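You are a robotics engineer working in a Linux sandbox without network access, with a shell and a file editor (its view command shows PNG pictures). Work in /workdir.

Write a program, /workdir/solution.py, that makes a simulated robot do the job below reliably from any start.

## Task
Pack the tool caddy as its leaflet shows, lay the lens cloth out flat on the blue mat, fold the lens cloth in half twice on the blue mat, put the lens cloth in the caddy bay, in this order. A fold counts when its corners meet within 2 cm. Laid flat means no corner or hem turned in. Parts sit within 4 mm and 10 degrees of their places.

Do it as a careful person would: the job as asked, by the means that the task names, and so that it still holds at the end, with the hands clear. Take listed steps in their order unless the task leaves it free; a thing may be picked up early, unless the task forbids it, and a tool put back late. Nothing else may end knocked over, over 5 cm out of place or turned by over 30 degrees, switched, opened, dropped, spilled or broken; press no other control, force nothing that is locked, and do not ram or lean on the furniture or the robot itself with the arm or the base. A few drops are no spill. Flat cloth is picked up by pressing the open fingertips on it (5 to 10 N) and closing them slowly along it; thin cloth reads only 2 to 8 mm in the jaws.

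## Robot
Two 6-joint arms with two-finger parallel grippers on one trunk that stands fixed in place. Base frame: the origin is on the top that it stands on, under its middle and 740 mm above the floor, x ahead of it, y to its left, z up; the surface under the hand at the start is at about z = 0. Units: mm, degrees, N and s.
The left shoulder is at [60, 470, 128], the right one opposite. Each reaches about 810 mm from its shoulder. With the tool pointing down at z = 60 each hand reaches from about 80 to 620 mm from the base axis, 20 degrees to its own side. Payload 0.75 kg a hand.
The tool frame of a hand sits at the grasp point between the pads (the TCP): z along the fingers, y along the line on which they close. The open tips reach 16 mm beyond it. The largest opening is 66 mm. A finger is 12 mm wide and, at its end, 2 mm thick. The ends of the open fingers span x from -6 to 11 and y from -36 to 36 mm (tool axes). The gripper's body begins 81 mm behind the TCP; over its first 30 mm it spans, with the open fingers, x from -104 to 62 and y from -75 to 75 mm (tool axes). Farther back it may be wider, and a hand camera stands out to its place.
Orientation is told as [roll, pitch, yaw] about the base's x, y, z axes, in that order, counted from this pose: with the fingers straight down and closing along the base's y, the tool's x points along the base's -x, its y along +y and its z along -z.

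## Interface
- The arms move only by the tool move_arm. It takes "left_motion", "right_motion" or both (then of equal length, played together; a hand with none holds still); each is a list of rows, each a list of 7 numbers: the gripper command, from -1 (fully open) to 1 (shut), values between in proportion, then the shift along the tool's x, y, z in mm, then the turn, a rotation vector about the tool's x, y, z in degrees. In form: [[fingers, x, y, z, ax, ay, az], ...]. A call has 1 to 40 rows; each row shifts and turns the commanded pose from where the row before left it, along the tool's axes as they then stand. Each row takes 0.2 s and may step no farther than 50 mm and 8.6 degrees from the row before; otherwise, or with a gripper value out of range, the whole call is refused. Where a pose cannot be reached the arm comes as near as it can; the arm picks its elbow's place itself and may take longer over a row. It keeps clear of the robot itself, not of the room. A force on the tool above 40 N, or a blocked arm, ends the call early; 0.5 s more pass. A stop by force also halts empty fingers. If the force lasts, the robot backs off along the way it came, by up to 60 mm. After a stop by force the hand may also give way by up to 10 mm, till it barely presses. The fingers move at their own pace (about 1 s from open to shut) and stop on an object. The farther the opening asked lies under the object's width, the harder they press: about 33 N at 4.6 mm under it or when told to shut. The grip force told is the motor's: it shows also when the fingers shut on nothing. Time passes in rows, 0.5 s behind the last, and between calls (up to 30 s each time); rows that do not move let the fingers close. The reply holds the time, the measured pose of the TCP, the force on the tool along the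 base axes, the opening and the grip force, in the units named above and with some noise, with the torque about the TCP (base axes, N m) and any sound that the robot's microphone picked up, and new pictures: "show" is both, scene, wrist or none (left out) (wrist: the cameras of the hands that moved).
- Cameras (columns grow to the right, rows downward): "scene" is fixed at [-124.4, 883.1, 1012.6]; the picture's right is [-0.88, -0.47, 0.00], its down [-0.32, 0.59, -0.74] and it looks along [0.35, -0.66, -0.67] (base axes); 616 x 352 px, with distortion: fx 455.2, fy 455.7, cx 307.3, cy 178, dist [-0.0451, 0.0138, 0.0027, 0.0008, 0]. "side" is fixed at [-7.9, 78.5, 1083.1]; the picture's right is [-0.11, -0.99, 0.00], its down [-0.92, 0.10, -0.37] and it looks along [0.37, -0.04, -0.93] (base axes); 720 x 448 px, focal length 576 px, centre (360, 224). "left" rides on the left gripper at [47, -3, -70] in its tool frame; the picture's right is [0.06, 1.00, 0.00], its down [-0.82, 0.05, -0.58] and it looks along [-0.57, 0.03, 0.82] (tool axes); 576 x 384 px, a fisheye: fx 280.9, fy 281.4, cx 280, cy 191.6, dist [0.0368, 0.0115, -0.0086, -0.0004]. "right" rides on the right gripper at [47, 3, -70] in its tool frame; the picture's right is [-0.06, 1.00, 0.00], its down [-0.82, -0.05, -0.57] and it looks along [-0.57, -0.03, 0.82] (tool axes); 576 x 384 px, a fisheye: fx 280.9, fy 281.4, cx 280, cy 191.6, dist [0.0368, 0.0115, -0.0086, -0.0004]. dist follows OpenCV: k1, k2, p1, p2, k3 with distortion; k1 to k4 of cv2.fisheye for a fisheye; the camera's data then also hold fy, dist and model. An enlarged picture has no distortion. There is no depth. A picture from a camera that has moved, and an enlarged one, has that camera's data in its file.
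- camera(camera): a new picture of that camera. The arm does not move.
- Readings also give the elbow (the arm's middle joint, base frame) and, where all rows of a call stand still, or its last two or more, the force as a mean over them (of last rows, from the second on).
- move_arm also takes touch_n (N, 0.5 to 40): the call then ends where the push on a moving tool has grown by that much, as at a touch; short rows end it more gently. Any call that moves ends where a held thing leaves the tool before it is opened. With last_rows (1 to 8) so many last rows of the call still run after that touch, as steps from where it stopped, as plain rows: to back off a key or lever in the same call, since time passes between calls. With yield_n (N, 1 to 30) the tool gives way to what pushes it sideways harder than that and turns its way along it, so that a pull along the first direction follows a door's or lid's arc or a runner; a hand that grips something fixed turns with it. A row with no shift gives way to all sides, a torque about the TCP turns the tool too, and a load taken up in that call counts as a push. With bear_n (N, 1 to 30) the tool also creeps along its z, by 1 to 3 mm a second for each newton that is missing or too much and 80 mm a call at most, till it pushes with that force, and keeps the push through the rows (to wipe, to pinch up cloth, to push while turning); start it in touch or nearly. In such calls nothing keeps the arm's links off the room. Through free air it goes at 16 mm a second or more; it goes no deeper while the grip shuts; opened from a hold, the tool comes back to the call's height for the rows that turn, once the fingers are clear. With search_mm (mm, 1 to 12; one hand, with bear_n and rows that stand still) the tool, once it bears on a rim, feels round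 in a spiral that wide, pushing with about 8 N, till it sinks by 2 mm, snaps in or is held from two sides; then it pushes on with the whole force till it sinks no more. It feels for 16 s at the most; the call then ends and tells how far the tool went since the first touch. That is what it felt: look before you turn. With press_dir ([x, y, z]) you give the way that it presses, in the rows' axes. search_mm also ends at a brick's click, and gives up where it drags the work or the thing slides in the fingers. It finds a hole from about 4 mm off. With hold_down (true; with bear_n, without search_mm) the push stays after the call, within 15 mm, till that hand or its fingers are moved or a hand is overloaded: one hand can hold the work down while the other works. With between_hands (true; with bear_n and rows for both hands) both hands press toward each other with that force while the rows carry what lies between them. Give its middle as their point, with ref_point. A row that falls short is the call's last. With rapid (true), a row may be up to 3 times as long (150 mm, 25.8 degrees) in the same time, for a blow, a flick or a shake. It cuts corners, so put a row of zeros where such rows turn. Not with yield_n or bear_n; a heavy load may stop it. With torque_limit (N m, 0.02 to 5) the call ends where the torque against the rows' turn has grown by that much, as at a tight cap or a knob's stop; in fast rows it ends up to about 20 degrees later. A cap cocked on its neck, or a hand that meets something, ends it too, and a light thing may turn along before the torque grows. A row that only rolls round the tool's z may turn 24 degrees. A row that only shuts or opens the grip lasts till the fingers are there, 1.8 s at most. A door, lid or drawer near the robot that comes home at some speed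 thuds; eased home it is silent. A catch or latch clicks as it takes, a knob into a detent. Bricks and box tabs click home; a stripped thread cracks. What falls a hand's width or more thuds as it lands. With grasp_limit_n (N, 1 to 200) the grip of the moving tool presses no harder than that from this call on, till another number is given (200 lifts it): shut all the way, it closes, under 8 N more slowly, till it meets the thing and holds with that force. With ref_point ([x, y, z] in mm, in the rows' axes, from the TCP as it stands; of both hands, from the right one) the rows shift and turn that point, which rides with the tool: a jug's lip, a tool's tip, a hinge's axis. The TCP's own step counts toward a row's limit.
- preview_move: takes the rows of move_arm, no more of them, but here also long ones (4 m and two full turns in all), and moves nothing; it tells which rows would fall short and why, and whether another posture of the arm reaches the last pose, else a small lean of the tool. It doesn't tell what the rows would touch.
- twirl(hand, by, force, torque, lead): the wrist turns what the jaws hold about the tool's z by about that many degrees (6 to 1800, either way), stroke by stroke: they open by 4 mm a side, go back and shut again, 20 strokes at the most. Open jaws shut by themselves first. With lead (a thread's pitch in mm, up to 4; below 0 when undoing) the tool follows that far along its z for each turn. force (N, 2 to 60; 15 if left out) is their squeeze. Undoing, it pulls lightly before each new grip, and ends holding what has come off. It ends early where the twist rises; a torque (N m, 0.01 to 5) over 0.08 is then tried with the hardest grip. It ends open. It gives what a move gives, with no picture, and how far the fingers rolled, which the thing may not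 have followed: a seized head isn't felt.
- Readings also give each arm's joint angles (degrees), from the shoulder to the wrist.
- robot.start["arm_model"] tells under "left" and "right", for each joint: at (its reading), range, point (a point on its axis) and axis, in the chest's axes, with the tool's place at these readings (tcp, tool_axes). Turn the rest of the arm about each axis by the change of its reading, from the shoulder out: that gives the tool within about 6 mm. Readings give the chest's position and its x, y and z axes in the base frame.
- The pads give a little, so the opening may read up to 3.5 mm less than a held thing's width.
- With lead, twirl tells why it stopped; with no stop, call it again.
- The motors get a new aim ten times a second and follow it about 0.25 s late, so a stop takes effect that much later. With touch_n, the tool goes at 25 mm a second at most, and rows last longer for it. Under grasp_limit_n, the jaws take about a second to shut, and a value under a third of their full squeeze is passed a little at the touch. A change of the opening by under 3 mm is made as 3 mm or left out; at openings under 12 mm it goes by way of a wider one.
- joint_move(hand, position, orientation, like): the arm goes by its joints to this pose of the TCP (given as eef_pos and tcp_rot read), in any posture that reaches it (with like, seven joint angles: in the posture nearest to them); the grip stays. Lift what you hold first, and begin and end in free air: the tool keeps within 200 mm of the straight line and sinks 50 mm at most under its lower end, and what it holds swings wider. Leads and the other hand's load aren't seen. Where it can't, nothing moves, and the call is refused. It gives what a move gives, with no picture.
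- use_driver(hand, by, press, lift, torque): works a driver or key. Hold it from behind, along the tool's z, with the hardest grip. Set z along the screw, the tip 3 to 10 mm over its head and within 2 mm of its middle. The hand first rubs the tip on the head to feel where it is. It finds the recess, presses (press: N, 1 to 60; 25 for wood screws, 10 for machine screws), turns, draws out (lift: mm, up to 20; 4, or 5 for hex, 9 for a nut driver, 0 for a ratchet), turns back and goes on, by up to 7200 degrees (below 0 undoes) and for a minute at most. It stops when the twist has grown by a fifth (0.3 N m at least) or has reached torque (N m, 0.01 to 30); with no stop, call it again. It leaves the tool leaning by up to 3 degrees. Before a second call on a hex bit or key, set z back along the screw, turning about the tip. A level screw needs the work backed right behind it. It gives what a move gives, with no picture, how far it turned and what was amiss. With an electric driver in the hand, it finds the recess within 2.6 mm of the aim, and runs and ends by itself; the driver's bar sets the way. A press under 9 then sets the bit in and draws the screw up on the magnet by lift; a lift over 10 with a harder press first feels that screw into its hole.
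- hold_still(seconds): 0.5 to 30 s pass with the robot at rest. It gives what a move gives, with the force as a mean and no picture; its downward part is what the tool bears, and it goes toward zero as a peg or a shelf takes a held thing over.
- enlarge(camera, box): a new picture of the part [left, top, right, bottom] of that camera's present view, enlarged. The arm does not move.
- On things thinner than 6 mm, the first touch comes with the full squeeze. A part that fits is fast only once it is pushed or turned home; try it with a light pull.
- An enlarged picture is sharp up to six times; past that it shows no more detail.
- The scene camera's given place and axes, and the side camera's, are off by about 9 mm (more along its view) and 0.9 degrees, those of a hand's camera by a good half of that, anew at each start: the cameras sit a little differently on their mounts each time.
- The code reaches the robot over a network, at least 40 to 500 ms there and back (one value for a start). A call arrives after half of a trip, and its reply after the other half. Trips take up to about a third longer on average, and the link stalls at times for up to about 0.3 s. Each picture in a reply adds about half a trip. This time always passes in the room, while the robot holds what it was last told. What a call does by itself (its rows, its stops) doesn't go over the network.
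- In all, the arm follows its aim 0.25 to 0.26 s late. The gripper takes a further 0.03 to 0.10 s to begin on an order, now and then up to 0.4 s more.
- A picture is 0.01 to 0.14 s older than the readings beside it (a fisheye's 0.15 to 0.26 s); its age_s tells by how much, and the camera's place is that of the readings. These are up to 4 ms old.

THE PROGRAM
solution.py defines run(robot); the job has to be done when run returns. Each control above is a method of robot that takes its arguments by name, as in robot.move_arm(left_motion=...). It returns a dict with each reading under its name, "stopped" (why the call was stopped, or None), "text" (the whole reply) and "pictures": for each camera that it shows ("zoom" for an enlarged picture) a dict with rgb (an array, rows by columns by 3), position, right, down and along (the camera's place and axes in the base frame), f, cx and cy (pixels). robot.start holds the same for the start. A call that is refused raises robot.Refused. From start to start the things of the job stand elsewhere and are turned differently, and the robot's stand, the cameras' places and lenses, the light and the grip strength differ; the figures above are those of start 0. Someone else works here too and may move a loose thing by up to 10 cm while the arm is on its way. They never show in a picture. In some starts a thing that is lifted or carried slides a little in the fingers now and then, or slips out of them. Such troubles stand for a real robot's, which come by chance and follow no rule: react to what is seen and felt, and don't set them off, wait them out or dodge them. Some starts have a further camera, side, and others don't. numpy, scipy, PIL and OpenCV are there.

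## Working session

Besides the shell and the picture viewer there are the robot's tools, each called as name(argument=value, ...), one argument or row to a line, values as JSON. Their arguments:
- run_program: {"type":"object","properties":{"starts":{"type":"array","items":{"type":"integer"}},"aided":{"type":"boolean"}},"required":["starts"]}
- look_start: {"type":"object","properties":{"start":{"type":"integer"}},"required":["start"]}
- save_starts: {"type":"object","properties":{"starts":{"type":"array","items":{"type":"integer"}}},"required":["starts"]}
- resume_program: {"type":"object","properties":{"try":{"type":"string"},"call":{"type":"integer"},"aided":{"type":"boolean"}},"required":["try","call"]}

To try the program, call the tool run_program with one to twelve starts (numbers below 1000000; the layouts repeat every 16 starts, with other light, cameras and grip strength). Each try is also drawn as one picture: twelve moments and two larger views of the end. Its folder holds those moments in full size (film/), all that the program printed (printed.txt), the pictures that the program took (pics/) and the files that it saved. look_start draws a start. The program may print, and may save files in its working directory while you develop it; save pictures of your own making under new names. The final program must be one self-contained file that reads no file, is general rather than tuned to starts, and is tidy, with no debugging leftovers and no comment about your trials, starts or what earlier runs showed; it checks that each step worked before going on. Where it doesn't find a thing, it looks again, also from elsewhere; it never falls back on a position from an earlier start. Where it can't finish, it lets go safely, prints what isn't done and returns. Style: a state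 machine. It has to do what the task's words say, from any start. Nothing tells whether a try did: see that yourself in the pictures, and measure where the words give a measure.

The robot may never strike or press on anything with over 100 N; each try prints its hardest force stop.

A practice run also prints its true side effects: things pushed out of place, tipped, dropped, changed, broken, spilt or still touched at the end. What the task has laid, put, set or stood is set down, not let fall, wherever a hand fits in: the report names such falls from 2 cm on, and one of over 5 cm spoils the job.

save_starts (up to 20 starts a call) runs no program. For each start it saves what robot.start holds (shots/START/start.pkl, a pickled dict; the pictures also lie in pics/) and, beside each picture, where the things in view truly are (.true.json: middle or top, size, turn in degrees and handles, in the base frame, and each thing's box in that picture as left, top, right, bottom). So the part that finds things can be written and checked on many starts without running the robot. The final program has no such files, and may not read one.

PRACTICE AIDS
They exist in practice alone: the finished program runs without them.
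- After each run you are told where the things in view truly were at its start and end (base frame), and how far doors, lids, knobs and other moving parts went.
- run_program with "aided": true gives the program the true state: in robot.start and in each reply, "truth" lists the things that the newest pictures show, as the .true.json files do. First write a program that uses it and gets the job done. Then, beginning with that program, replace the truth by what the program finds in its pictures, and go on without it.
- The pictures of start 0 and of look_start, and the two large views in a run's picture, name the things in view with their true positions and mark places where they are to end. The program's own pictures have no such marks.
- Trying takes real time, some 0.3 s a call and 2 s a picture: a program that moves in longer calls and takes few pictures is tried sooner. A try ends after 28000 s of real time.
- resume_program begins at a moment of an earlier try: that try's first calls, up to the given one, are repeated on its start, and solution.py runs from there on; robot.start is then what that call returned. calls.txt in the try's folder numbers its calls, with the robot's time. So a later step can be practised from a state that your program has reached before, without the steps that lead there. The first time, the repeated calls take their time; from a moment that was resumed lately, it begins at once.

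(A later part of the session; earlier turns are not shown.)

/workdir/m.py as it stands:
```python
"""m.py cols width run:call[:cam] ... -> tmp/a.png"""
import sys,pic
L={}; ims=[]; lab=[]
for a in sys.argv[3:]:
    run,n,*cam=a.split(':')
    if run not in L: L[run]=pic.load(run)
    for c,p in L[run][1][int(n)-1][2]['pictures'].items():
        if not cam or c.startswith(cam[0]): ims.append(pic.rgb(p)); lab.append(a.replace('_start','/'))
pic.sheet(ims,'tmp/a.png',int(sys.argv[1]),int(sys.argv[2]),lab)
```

```bash
cd /workdir; grep -v why runs/033_start1/say.txt | cut -c1-200
```

```text
[1]   overview area 0.259 in view 1.00 | true 233,83,17 231,86,3 228,86,7 222,76,6 open 0.26 top 22
[1] >> stow
[1]   plan 0 [('r', -1, 12)]
[4]     lead r 352,23,52 o36.3 F-4,-7,-2 | 233,83,17 231,86,3 228,86,7 222,76,6 open 0.26 top 22
[4]     fitted [0. 0.] G11 aside 0
[7]     press r F-6,-11,10 off [0.8 0.5 1. ] tilt [ 0.1 -0.4]
[9]     lead r 319,23,18 o2.7 F3,2,0 | 231,86,17 229,87,3 224,88,6 221,79,6 open 0.24 top 31
[9]     pinch r at 334,23,2 G11 o2.7
[10]     lead r 483,-237,17 o2.7 F5,1,1 | 543,-142,21 533,-123,8 534,-124,11 533,-134,11 open 0.27 top 41
[12] << stow  t=969 cpu=0.3
[12] >> check_bay
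[13]   overview area 0.278 in view 1.00 | true 543,-143,21 533,-123,8 535,-124,11 533,-134,11 open 0.28 top 25
[14] << check_bay  t=980 cpu=0.2
[16]   peek 543,-143,21 -110 266 116 543,-143,21 533,-123,8 535,-124,11 533,-134,11 open 0.28 top 25
[16]   plan None False
[16]   plan None False
[16]   plan None False
[16]   plan None False
[17] nudged 543,-143,21 533,-123,8 535,-124,11 533,-134,11 open 0.28 top 25
[19]   peek 543,-143,21 -110 267 114 543,-143,21 533,-123,8 535,-124,11 533,-134,11 open 0.28 top 25
```

```bash
cd /workdir; python3 m.py 3 1800 033_start1:9 033_start1:10 033_start1:13 033_start1:15 033_start1:16; ls runs/033_start1/film
```

```text
00_760s.png
01_800s.png
02_800s.png
03_844s.png
04_844s.png
05_890s.png
06_890s.png
07_938s.png
08_938s.png
09_989s.png
10_989s.png
11_991s.png
```

View /workdir/tmp/a.png

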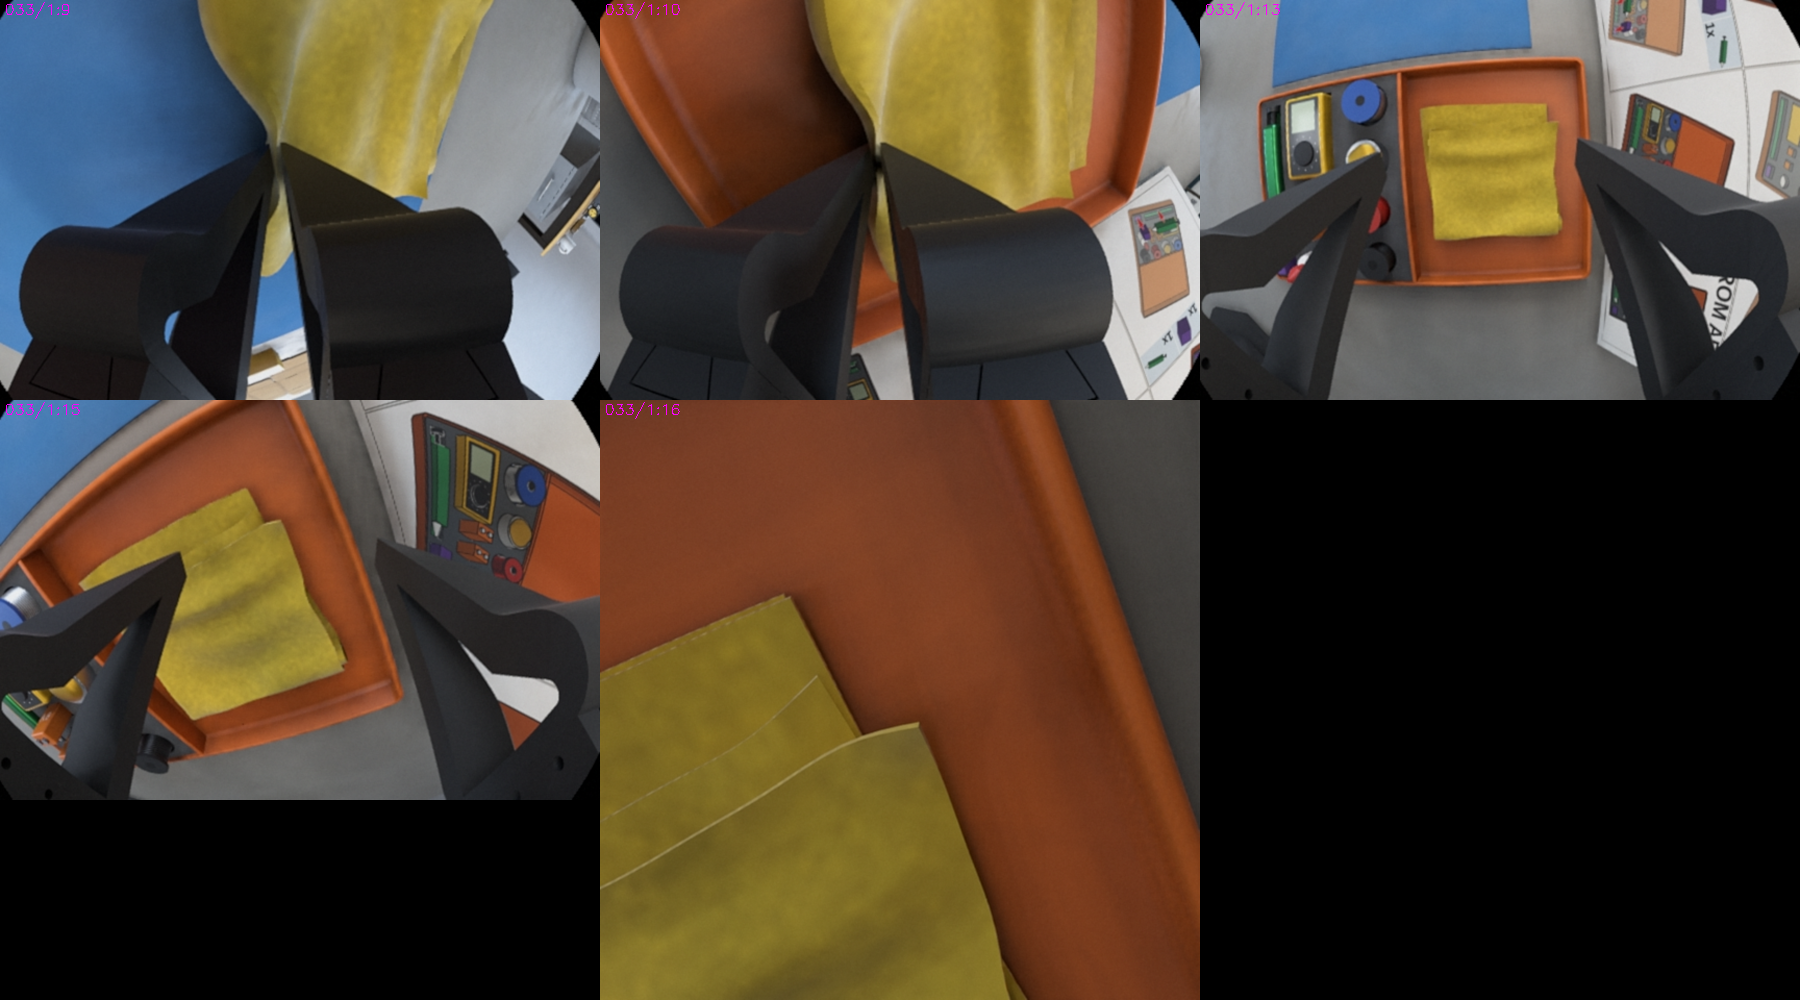

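```bash
cd /workdir; sed -n 1,12p src/d_fixtures.py; sed -n 60,75p src/d_fixtures.py; grep -n "fixed" src/g_packing.py src/j_cloth.py | cut -c1-170; sed -n 130,205p src/a_geometry.py
```

```text
# ---------------------------------------------------------------- caddy, mat and fingers

# The caddy's axes: x from its middle toward the bay, y to the left, z up from the top it stands on.
FOAM_TOP, POCKET_FLOOR, RIM_TOP = 24.2, 12.6, 27.0
CADDY_HALF = np.array([178.0, 106.0])
BAY_MIDDLE, BAY_HALF, BAY_FLOOR = np.array([90.0, 0.0]), np.array([82.0, 100.0]), 7.0
MAT_HALF, MAT_TOP = 155.0, 2.0


@dataclass


POCKETS = {
    "black spool": Pocket((-29.3, -77.4), (34,)),
    "red spool": Pocket((-29.3, -29.25), (34,), "red"),
    "tip cleaner": Pocket((-29.3, 20.85), (40,)),
    "solder spool": Pocket((-29.3, 74.95), (42,), "blue"),
    "multimeter": Pocket((-97.6, 52.05), (52, 86), "yellow"),
    "left battery": Pocket((-97.6, -10.15), (28, 19), "orange"),
    "right battery": Pocket((-97.6, -41.3), (28, 19), "orange"),
    "flux bottle": Pocket((-97.6, -79.3), (30,)),
    "solder pump": Pocket((-152.85, 22.9), (23, 142.2), "green"),
    "tip pack": Pocket((-152.85, -77.35), (26, 30), "purple"),
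}


src/g_packing.py:101:    def fixed(self):
src/g_packing.py:106:        search = Search(picture, part.shape, self.fixed + self.bodies(part))
src/g_packing.py:123:                     for found in Search(picture, shape, self.fixed).anywhere(low, high)
src/g_packing.py:170:    def room_for(self, tool, opening, fixed, bodies):
src/g_packing.py:171:        return min(hand_gap(raised(tool, height), opening, fixed, bodies) for height in (0, 25))
src/g_packing.py:173:    def best_opening(self, tool, width, fixed, bodies):
src/g_packing.py:178:                gap = self.room_for(tool, width + 2 * spare, fixed, bodies)
src/g_packing.py:184:        fixed, bodies = self.place.furniture, self.bodies(self.part)
src/g_packing.py:189:                gap = self.room_for(tool, grasp.width + 7, fixed, bodies)
src/g_packing.py:196:        fixed, bodies = self.fixed, self.bodies(self.part)
src/g_packing.py:207:                    tightness, grasp.opening = self.best_opening(tool, grasp.width, fixed, bodies)
src/g_packing.py:226:        arm, in_hand, fixed, bodies = self.arm, self.grasp.in_hand, self.fixed, self.bodies(self.part)
src/g_packing.py:229:            return (clearance(apply(tool @ in_hand, self.part.shape.hull.points), fixed + bodies) > 11
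src/g_packing.py:230:                    and hand_gap(tool, self.grasp.width, fixed, bodies) > 8)
src/j_cloth.py:55:        solids = [self.packing.fixed[-1]] + self.packing.bodies() if height < BAY_FLOOR else self.packing.bodies()
src/j_cloth.py:116:        self.hands = Hands(place, self.packing.fixed + [beside_mat], self.packing.bodies())
class Solid:
    """A convex body: its face planes, and points along its edges."""

    def __init__(self, corners, spacing=2.5):
        hull = ConvexHull(np.asarray(corners, float))
        self.corners = hull.points[hull.vertices]
        self.planes = np.unique(hull.equations.round(6), axis=0)
        normals = hull.equations[:, :3]
        samples = []
        for face, neighbours in enumerate(hull.neighbors):
            for slot, other in enumerate(neighbours):
                if other < face or normals[face] @ normals[other] > 0.9999:
                    continue
                a, b = hull.points[np.delete(hull.simplices[face], slot)]
                count = max(1, int(np.linalg.norm(b - a) / spacing))
                for share in (np.arange(count) + 0.5) / count:
                    samples.append((a + share * (b - a), unit(b - a), normals[face], normals[other]))
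        self.points, self.tangents, self.normals_a, self.normals_b = np.swapaxes(samples, 0, 1)
        self.creases = (self.normals_a * self.normals_b).sum(1) < 0.5

    def placed(self, pose):
        """The same body, carried from its own axes to a pose."""
        other, rotation = copy.copy(self), pose[:3, :3]
        other.corners, other.points = apply(pose, self.corners), apply(pose, self.points)
        other.tangents, other.normals_a, other.normals_b = (
            vectors @ rotation.T for vectors in (self.tangents, self.normals_a, self.normals_b))
        normals = self.planes[:, :3] @ rotation.T
        other.planes = np.c_[normals, self.planes[:, 3] - normals @ pose[:3, 3]]
        return other

    def edges(self, eye):
        """Points and tangents of the outline and of the creases that face the eye."""
        sight = unit(eye - self.points)
        a, b = (sight * self.normals_a).sum(1), (sight * self.normals_b).sum(1)
        seen = (a * b < 0) | (self.creases & (np.minimum(a, b) > 0.1))
        return self.points[seen], self.tangents[seen]

    def entry(self, eye, points, margin=0.0):
        """Share of the way from the eye to each point at which the body is met, or inf."""
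        depth = self.planes[:, :3] @ eye + self.planes[:, 3] - margin
        rate = (points - eye) @ self.planes[:, :3].T
        share = -depth / np.where(np.abs(rate) < 1e-9, 1e-9, rate)
        first = np.where(rate <= -1e-9, share, 0.0).max(1)
        last = np.where(rate > -1e-9, share, np.inf).min(1)
        return np.where(first < last, first, np.inf)

    def hides(self, eye, points, margin=0.0):
        return self.entry(eye, points, margin) < 1

    def distance(self, points):
        """Distance of points from the body, never overstated; below zero inside."""
        return (points @ self.planes[:, :3].T + self.planes[:, 3]).max(1)


def ring(radius, height, sides):
    angles = np.radians((np.arange(sides) + 0.5) * 360 / sides)
    return np.c_[radius * np.cos(angles), radius * np.sin(angles), np.full(sides, height)]


def drum(*levels):
    """Round body through the given (radius, height) levels."""
    sides = int(6 + 2 * max(levels)[0])
    return Solid(np.vstack([ring(radius, height, sides) for radius, height in levels]))


def block(xs, ys, zs, spacing=2.5):
    return Solid(grid(xs, ys, zs), spacing)


def clearance(points, solids):
    """Least distance between any of the points and any of the solids."""
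    return min((solid.distance(points).min() for solid in solids), default=np.inf)


def hidden_by(solids, eye, points, margin=1.0):
    """Which of the points lie behind any of the solids."""
```

```bash
cd /workdir && wc -l src/*.py dev/*.py && cat build.py dev/full.py dev/from.py dev/log.py
```

```text
   206 src/a_geometry.py
   216 src/b_vision.py
   450 src/c_robot.py
   231 src/d_fixtures.py
   178 src/e_parts.py
   109 src/f_workplace.py
   450 src/g_packing.py
   111 src/h_outline.py
   301 src/i_hands.py
   345 src/j_cloth.py
    50 dev/cal1.py
    21 dev/cl1.py
   102 dev/cl10.py
    15 dev/cl2.py
    23 dev/cl3.py
    26 dev/cl4.py
    63 dev/cl5.py
    77 dev/cl6.py
    81 dev/cl7.py
    84 dev/cl8.py
    20 dev/cl9.py
    58 dev/cloth.py
    22 dev/e4b.py
    35 dev/exp.py
     1 dev/from.py
    83 dev/full.py
     1 dev/layouts.py
    48 dev/log.py
     2 dev/p1.py
    28 dev/packlog.py
    80 dev/plan.py
    10 dev/probe.py
    39 dev/x1.py
    76 dev/x2.py
    72 dev/x3.py
     5 dev/x4.py
    15 dev/x5.py
  3734 total
import sys,glob,pickle,base64
s=''.join(open(f).read() for f in sorted(glob.glob('/workdir/src/*.py')))
open('/workdir/lib.py','w').write(s)
for f in sys.argv[1:]:
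    if '@' in f:   # run@call : embed the snapshot taken at that call
        run,call=f.split('@'); notes=pickle.load(open(f'/workdir/runs/{run}/log.pkl','rb'))[2]
        blob=[n[2] for n in notes if n[1]=='snap' and n[0]==int(call)][-1]
        s+='\n\nSNAP=%r\n'%base64.b64encode(blob)
    else: s+='\n\n'+open(f).read()
open('/workdir/solution.py','w').write(s)
compile(s,'solution.py','exec')
def spy(cls,name,show):
    f=getattr(cls,name)
    def g(self,*a,**k):
        r=f(self,*a,**k)
        try: show(self,r,*a)
        except Exception: say('spy',name,traceback.format_exc()[-200:])
        return r
    g.__name__=name; setattr(cls,name,g)
def ints(v): return ','.join('%d'%round(x) for x in np.ravel(v))
def true_cloth(w):
    for name,kw,r in LOG['robot'].calls[::-1][:3]:
        c=truth(r,'lens cloth')
        if c:
            maty=round((w.mat[1,3]-40)/50)*50+40; C=apply(w.mat@inverse(upright(370,maty)),np.array(c[0]['own_corners'],float))
            return C,c[0]['lies_open'],c[0]['top_z']
def cloth_line(w):
    t=true_cloth(w); return '' if t is None else ' '.join(ints(p) for p in t[0])+' open %.2f top %d'%t[1:]
def held_line(p,r,picture):
    g=p.grasp; say('    held in_hand',(inverse(PADS)@g.in_hand)[:3,3].round(1),g.in_hand[:3,2].round(3),'open',p.arm.opening,'off',p.offset.round(1))
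    LOG['robot'].note('held',p.part.pocket,picture.tool,picture.camera,g.in_hand.copy())
spy(Packing,'see_held',held_line)
spy(Packing,'see_caddy',lambda p,r,*a:say('    caddy',r and (r.matches,round(r.share,2),r.change.round(1)),'bias',((p.bias@p.arm.pose)-p.arm.pose)[:3,3].round(1)))
spy(Packing,'observe',lambda p,r,*a:say('    seen',r,' '.join('%.2f'%q.score for q in p.loose)))
spy(Body,'settle',lambda b,r,arm,pose:say('    settle',r,(arm.pose-pose)[:3,3].round(1),step_between(arm.pose,pose)[3:].round(1)))
spy(Cloth,'overview',lambda c,o,*a:(say('  overview area %.3f in view %.2f'%(o.area/CLOTH**2,o.in_view),'| true',cloth_line(c.place)),LOG['robot'].note('outline',o.points.astype(np.float32),true_cloth(c.place))))
spy(Pinch,'fitted',lambda q,r,*a:say('    fitted',r if r is None else (r.anchor-q.anchor)[:2].round(1),'G%.0f aside %.0f'%(q.depth,q.aside)))
spy(Cloth,'lay_on',lambda c,r,*a:say('    under',*[ints(p) for p in c.under.values()]))
spy(Hands,'plan',lambda h,r,*a:say('  plan',r,r is not None and [(x.arm.side[0],x.side,int(x.lean)) for x in h.holds.values()]))
spy(Hands,'press',lambda h,r,st,*a:say('    press',*['%s F%s off %s tilt %s'%(a.side[0],ints(a.force),(a.pose-h.holds[a].pose(s))[:3,3].round(1),step_between(h.holds[a].pose(s),a.pose)[3:5].round(1)) for a,s in st.items()]))
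spy(Hands,'pinch',lambda h,r,ps:say('    pinch',*['%s at %s G%d o%.1f'%(a.side[0],ints(p.anchor),p.depth,a.opening) for a,p in ps.items()]))
def lead_line(h,r,tracks,*a):
    if 'pictures' in h.place.reply and h.place.reply['pictures'] or len(next(iter(tracks.values())))==1 and next(iter(tracks.values()))[0].point[2]>200:
        say('    lead',*['%s %s o%.1f F%s'%(a.side[0],ints(a.tip),a.opening,ints(a.force)) for a in tracks],'|',cloth_line(h.place) if h.place.reply['pictures'] else '')
spy(Hands,'lead',lead_line)
def drive(w,p,c,state):
    while state:
        name=state.__name__; owner=state.__self__; t0=time.process_time()
        if owner is c or name=='choose': w.robot.note('state',name); snap(w)
        if owner is c: say('>>',name)
        try: state=state()
        except Failed as e:
            say('FAILED',e); print('FAILED',e)
            if owner is c: break
            w.grip([w.right],WIDEST); w.park(w.right); state=c.find; continue
        g=p.grasp; extra=''
        if owner is p:
            if name in('choose','approach') and g and p.part and p.part.pose is not None:
                T=g.tool(p.part.pose); extra=f'at {p.part.pose[:3,3].round(1)} yaw {yaw_of(T@frame(rotation=POINTING_DOWN)):.0f} lean {180-tilt_of(T):.0f} open {g.opening:.0f}'
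            if name in('align','insert','sink'): extra=f'off {p.offset.round(1)} F {p.arm.force}'
            if name=='press_home': extra=f'proud {p.proud:.1f}'
            say(name,p.part and p.part.pocket,extra,'t=%d cpu=%.1f'%(w.reply['time_s'],time.process_time()-t0))
        else:
            if name=='inspect': extra='lacking %.1f'%c.lacking; state=c.fold_once
            if name in('check_first_fold','check_second_fold'): extra='shape %s %.1f %s'%(ints(c.shape[0][:2,3]),yaw_of(c.shape[0]),(2*c.shape[1]).round(1))
            say('<<',name,extra,'t=%d cpu=%.1f'%(w.reply['time_s'],time.process_time()-t0))
            if name in globals().get('STOP',()): break
    print({k if isinstance(k,str) else k[0]+'*':v for k,v in (p.tries+c.tries).items() if v>1},int(w.reply['time_s']))
def setup(robot):
    w=begin(robot); p=Packing(w,None); c=Cloth(w,p); p.then=c.find
    if 'FROM' in globals():
        for part in p.parts: part.packed,part.pose=True,w.caddy@part.seats()[0]
        c.hands=Hands(w,p.fixed+[block((-200,200),(MAT_HALF+15,500),(0,12),500).placed(w.mat)],p.bodies())
    return w,p,c
def trial(robot):
    w,p,c=setup(robot); state=p.survey
    if 'FROM' in globals():
        state=getattr(c,FROM)
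        if FROM=='lift': c.overview(c.on_mat(-20,-15),3)
        if FROM=='fold_twice': state=c.check_first_fold
    drive(w,p,c,state)
def why(h,r,*choices):
    if r is not None: return
    for tracks in choices:
        for arm,track in tracks.items():
            for side in (1,-1):
                out=[]
                for st in track:
                    ok=[(lean,Hold(arm,side,lean).pose(st)) for lean in span(40,4)]; ok=[(l,P) for l,P in ok if arm.at_ease(P) and abs(arm.twist(P))<163]
                    good=[l for l,P in ok if h._room(arm,[st],[P])>7]
                    out.append('%d..%d'%(min(good),max(good)) if good else 'room' if ok else 'reach')
                say('  why',arm.side,side,' '.join(out))
            say('  why pts',' '.join(ints(st.point) for st in track))
spy(Hands,'plan',why)
FROM='inspect'
import pickle, time, base64, traceback
LOG={}
def say(*a):
    if 'f' not in LOG: LOG['f']=open('say.txt','w')
    print('[%d]'%len(LOG['robot'].calls),*a,file=LOG['f'],flush=True)
class Logged:
    def __init__(self, robot):
        self._robot=robot; self.start=robot.start; self.Refused=robot.Refused; self.calls=[]; self.notes=[]
    def __getattr__(self, name):
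        def call(**kw):
            r=getattr(self._robot,name)(**kw)
            slim=dict(r); slim['pictures']={k:{**v,'rgb':int(v['rgb'].sum())} for k,v in r.get('pictures',{}).items()}
            self.calls.append((name,kw,slim))
            if r.get('stopped') or 'out of reach' in r['text']: say('  call',name,'stopped:',(r['stopped'] or 'OUT OF REACH')[:90])
            return r
        return call
    def note(self,*a): self.notes.append((len(self.calls),)+a)
    def save(self):
        pickle.dump((dict(self.start),self.calls,self.notes),open('log.pkl','wb'))
def snapshot(body):
    return dict(room=(body.right_edge,), cal=body.calibration.__dict__, arms={a.side:(a.aim,a.grip,a.friction.__dict__) for a in (body.left,body.right)})
def restore(robot,snap):
    body=Workplace.__new__(Workplace); body.robot=robot; body.reply=robot.start
    body.calibration=Calibration.__new__(Calibration); body.calibration.__dict__.update(snap['cal'])
    body.left,body.right=(Arm(robot,body.calibration,s) for s in ('left','right'))
    for a in (body.left,body.right):
        a.aim,a.grip,f=snap['arms'][a.side]; a.friction.__dict__.update(f); a.lost=False
    body.locator=Locator(body.calibration)
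    body.backdrop=[s.placed(body.caddy) for s in (LEAFLET,WALL)]; body.right_edge=body.caddy[1,3]-470
    return body
def snap(body,tag=''):
    body.robot.note('snap',pickle.dumps(snapshot(body))); pass
def begin(robot):
    if 'SNAP' in globals(): return restore(robot,pickle.loads(base64.b64decode(SNAP)))
    w=Workplace(robot); w.get_ready(); snap(w); return w
def shot(w,box=None,cam='side'):
    r=w.robot.enlarge(camera=cam,box=box) if box else w.robot.camera(camera=cam)
    c=truth(r,'lens cloth')
    if c: print(' [%d]'%len(w.robot.calls),' '.join('%d,%d,%d'%tuple(p) for p in c[0]['own_corners']),c[0]['lies_open'],int(c[0]['top_z']))
    return c[0] if c else None
def truth(reply,name):
    return [t for t in (reply.get('truth') or []) if t['name']==name]
def run(robot):
    np.set_printoptions(suppress=True,precision=2,linewidth=200)
    robot=LOG['robot']=Logged(robot)
    try: trial(robot)
    except Exception: say(traceback.format_exc()); print(traceback.format_exc()[-300:])
    finally: robot.save()
```

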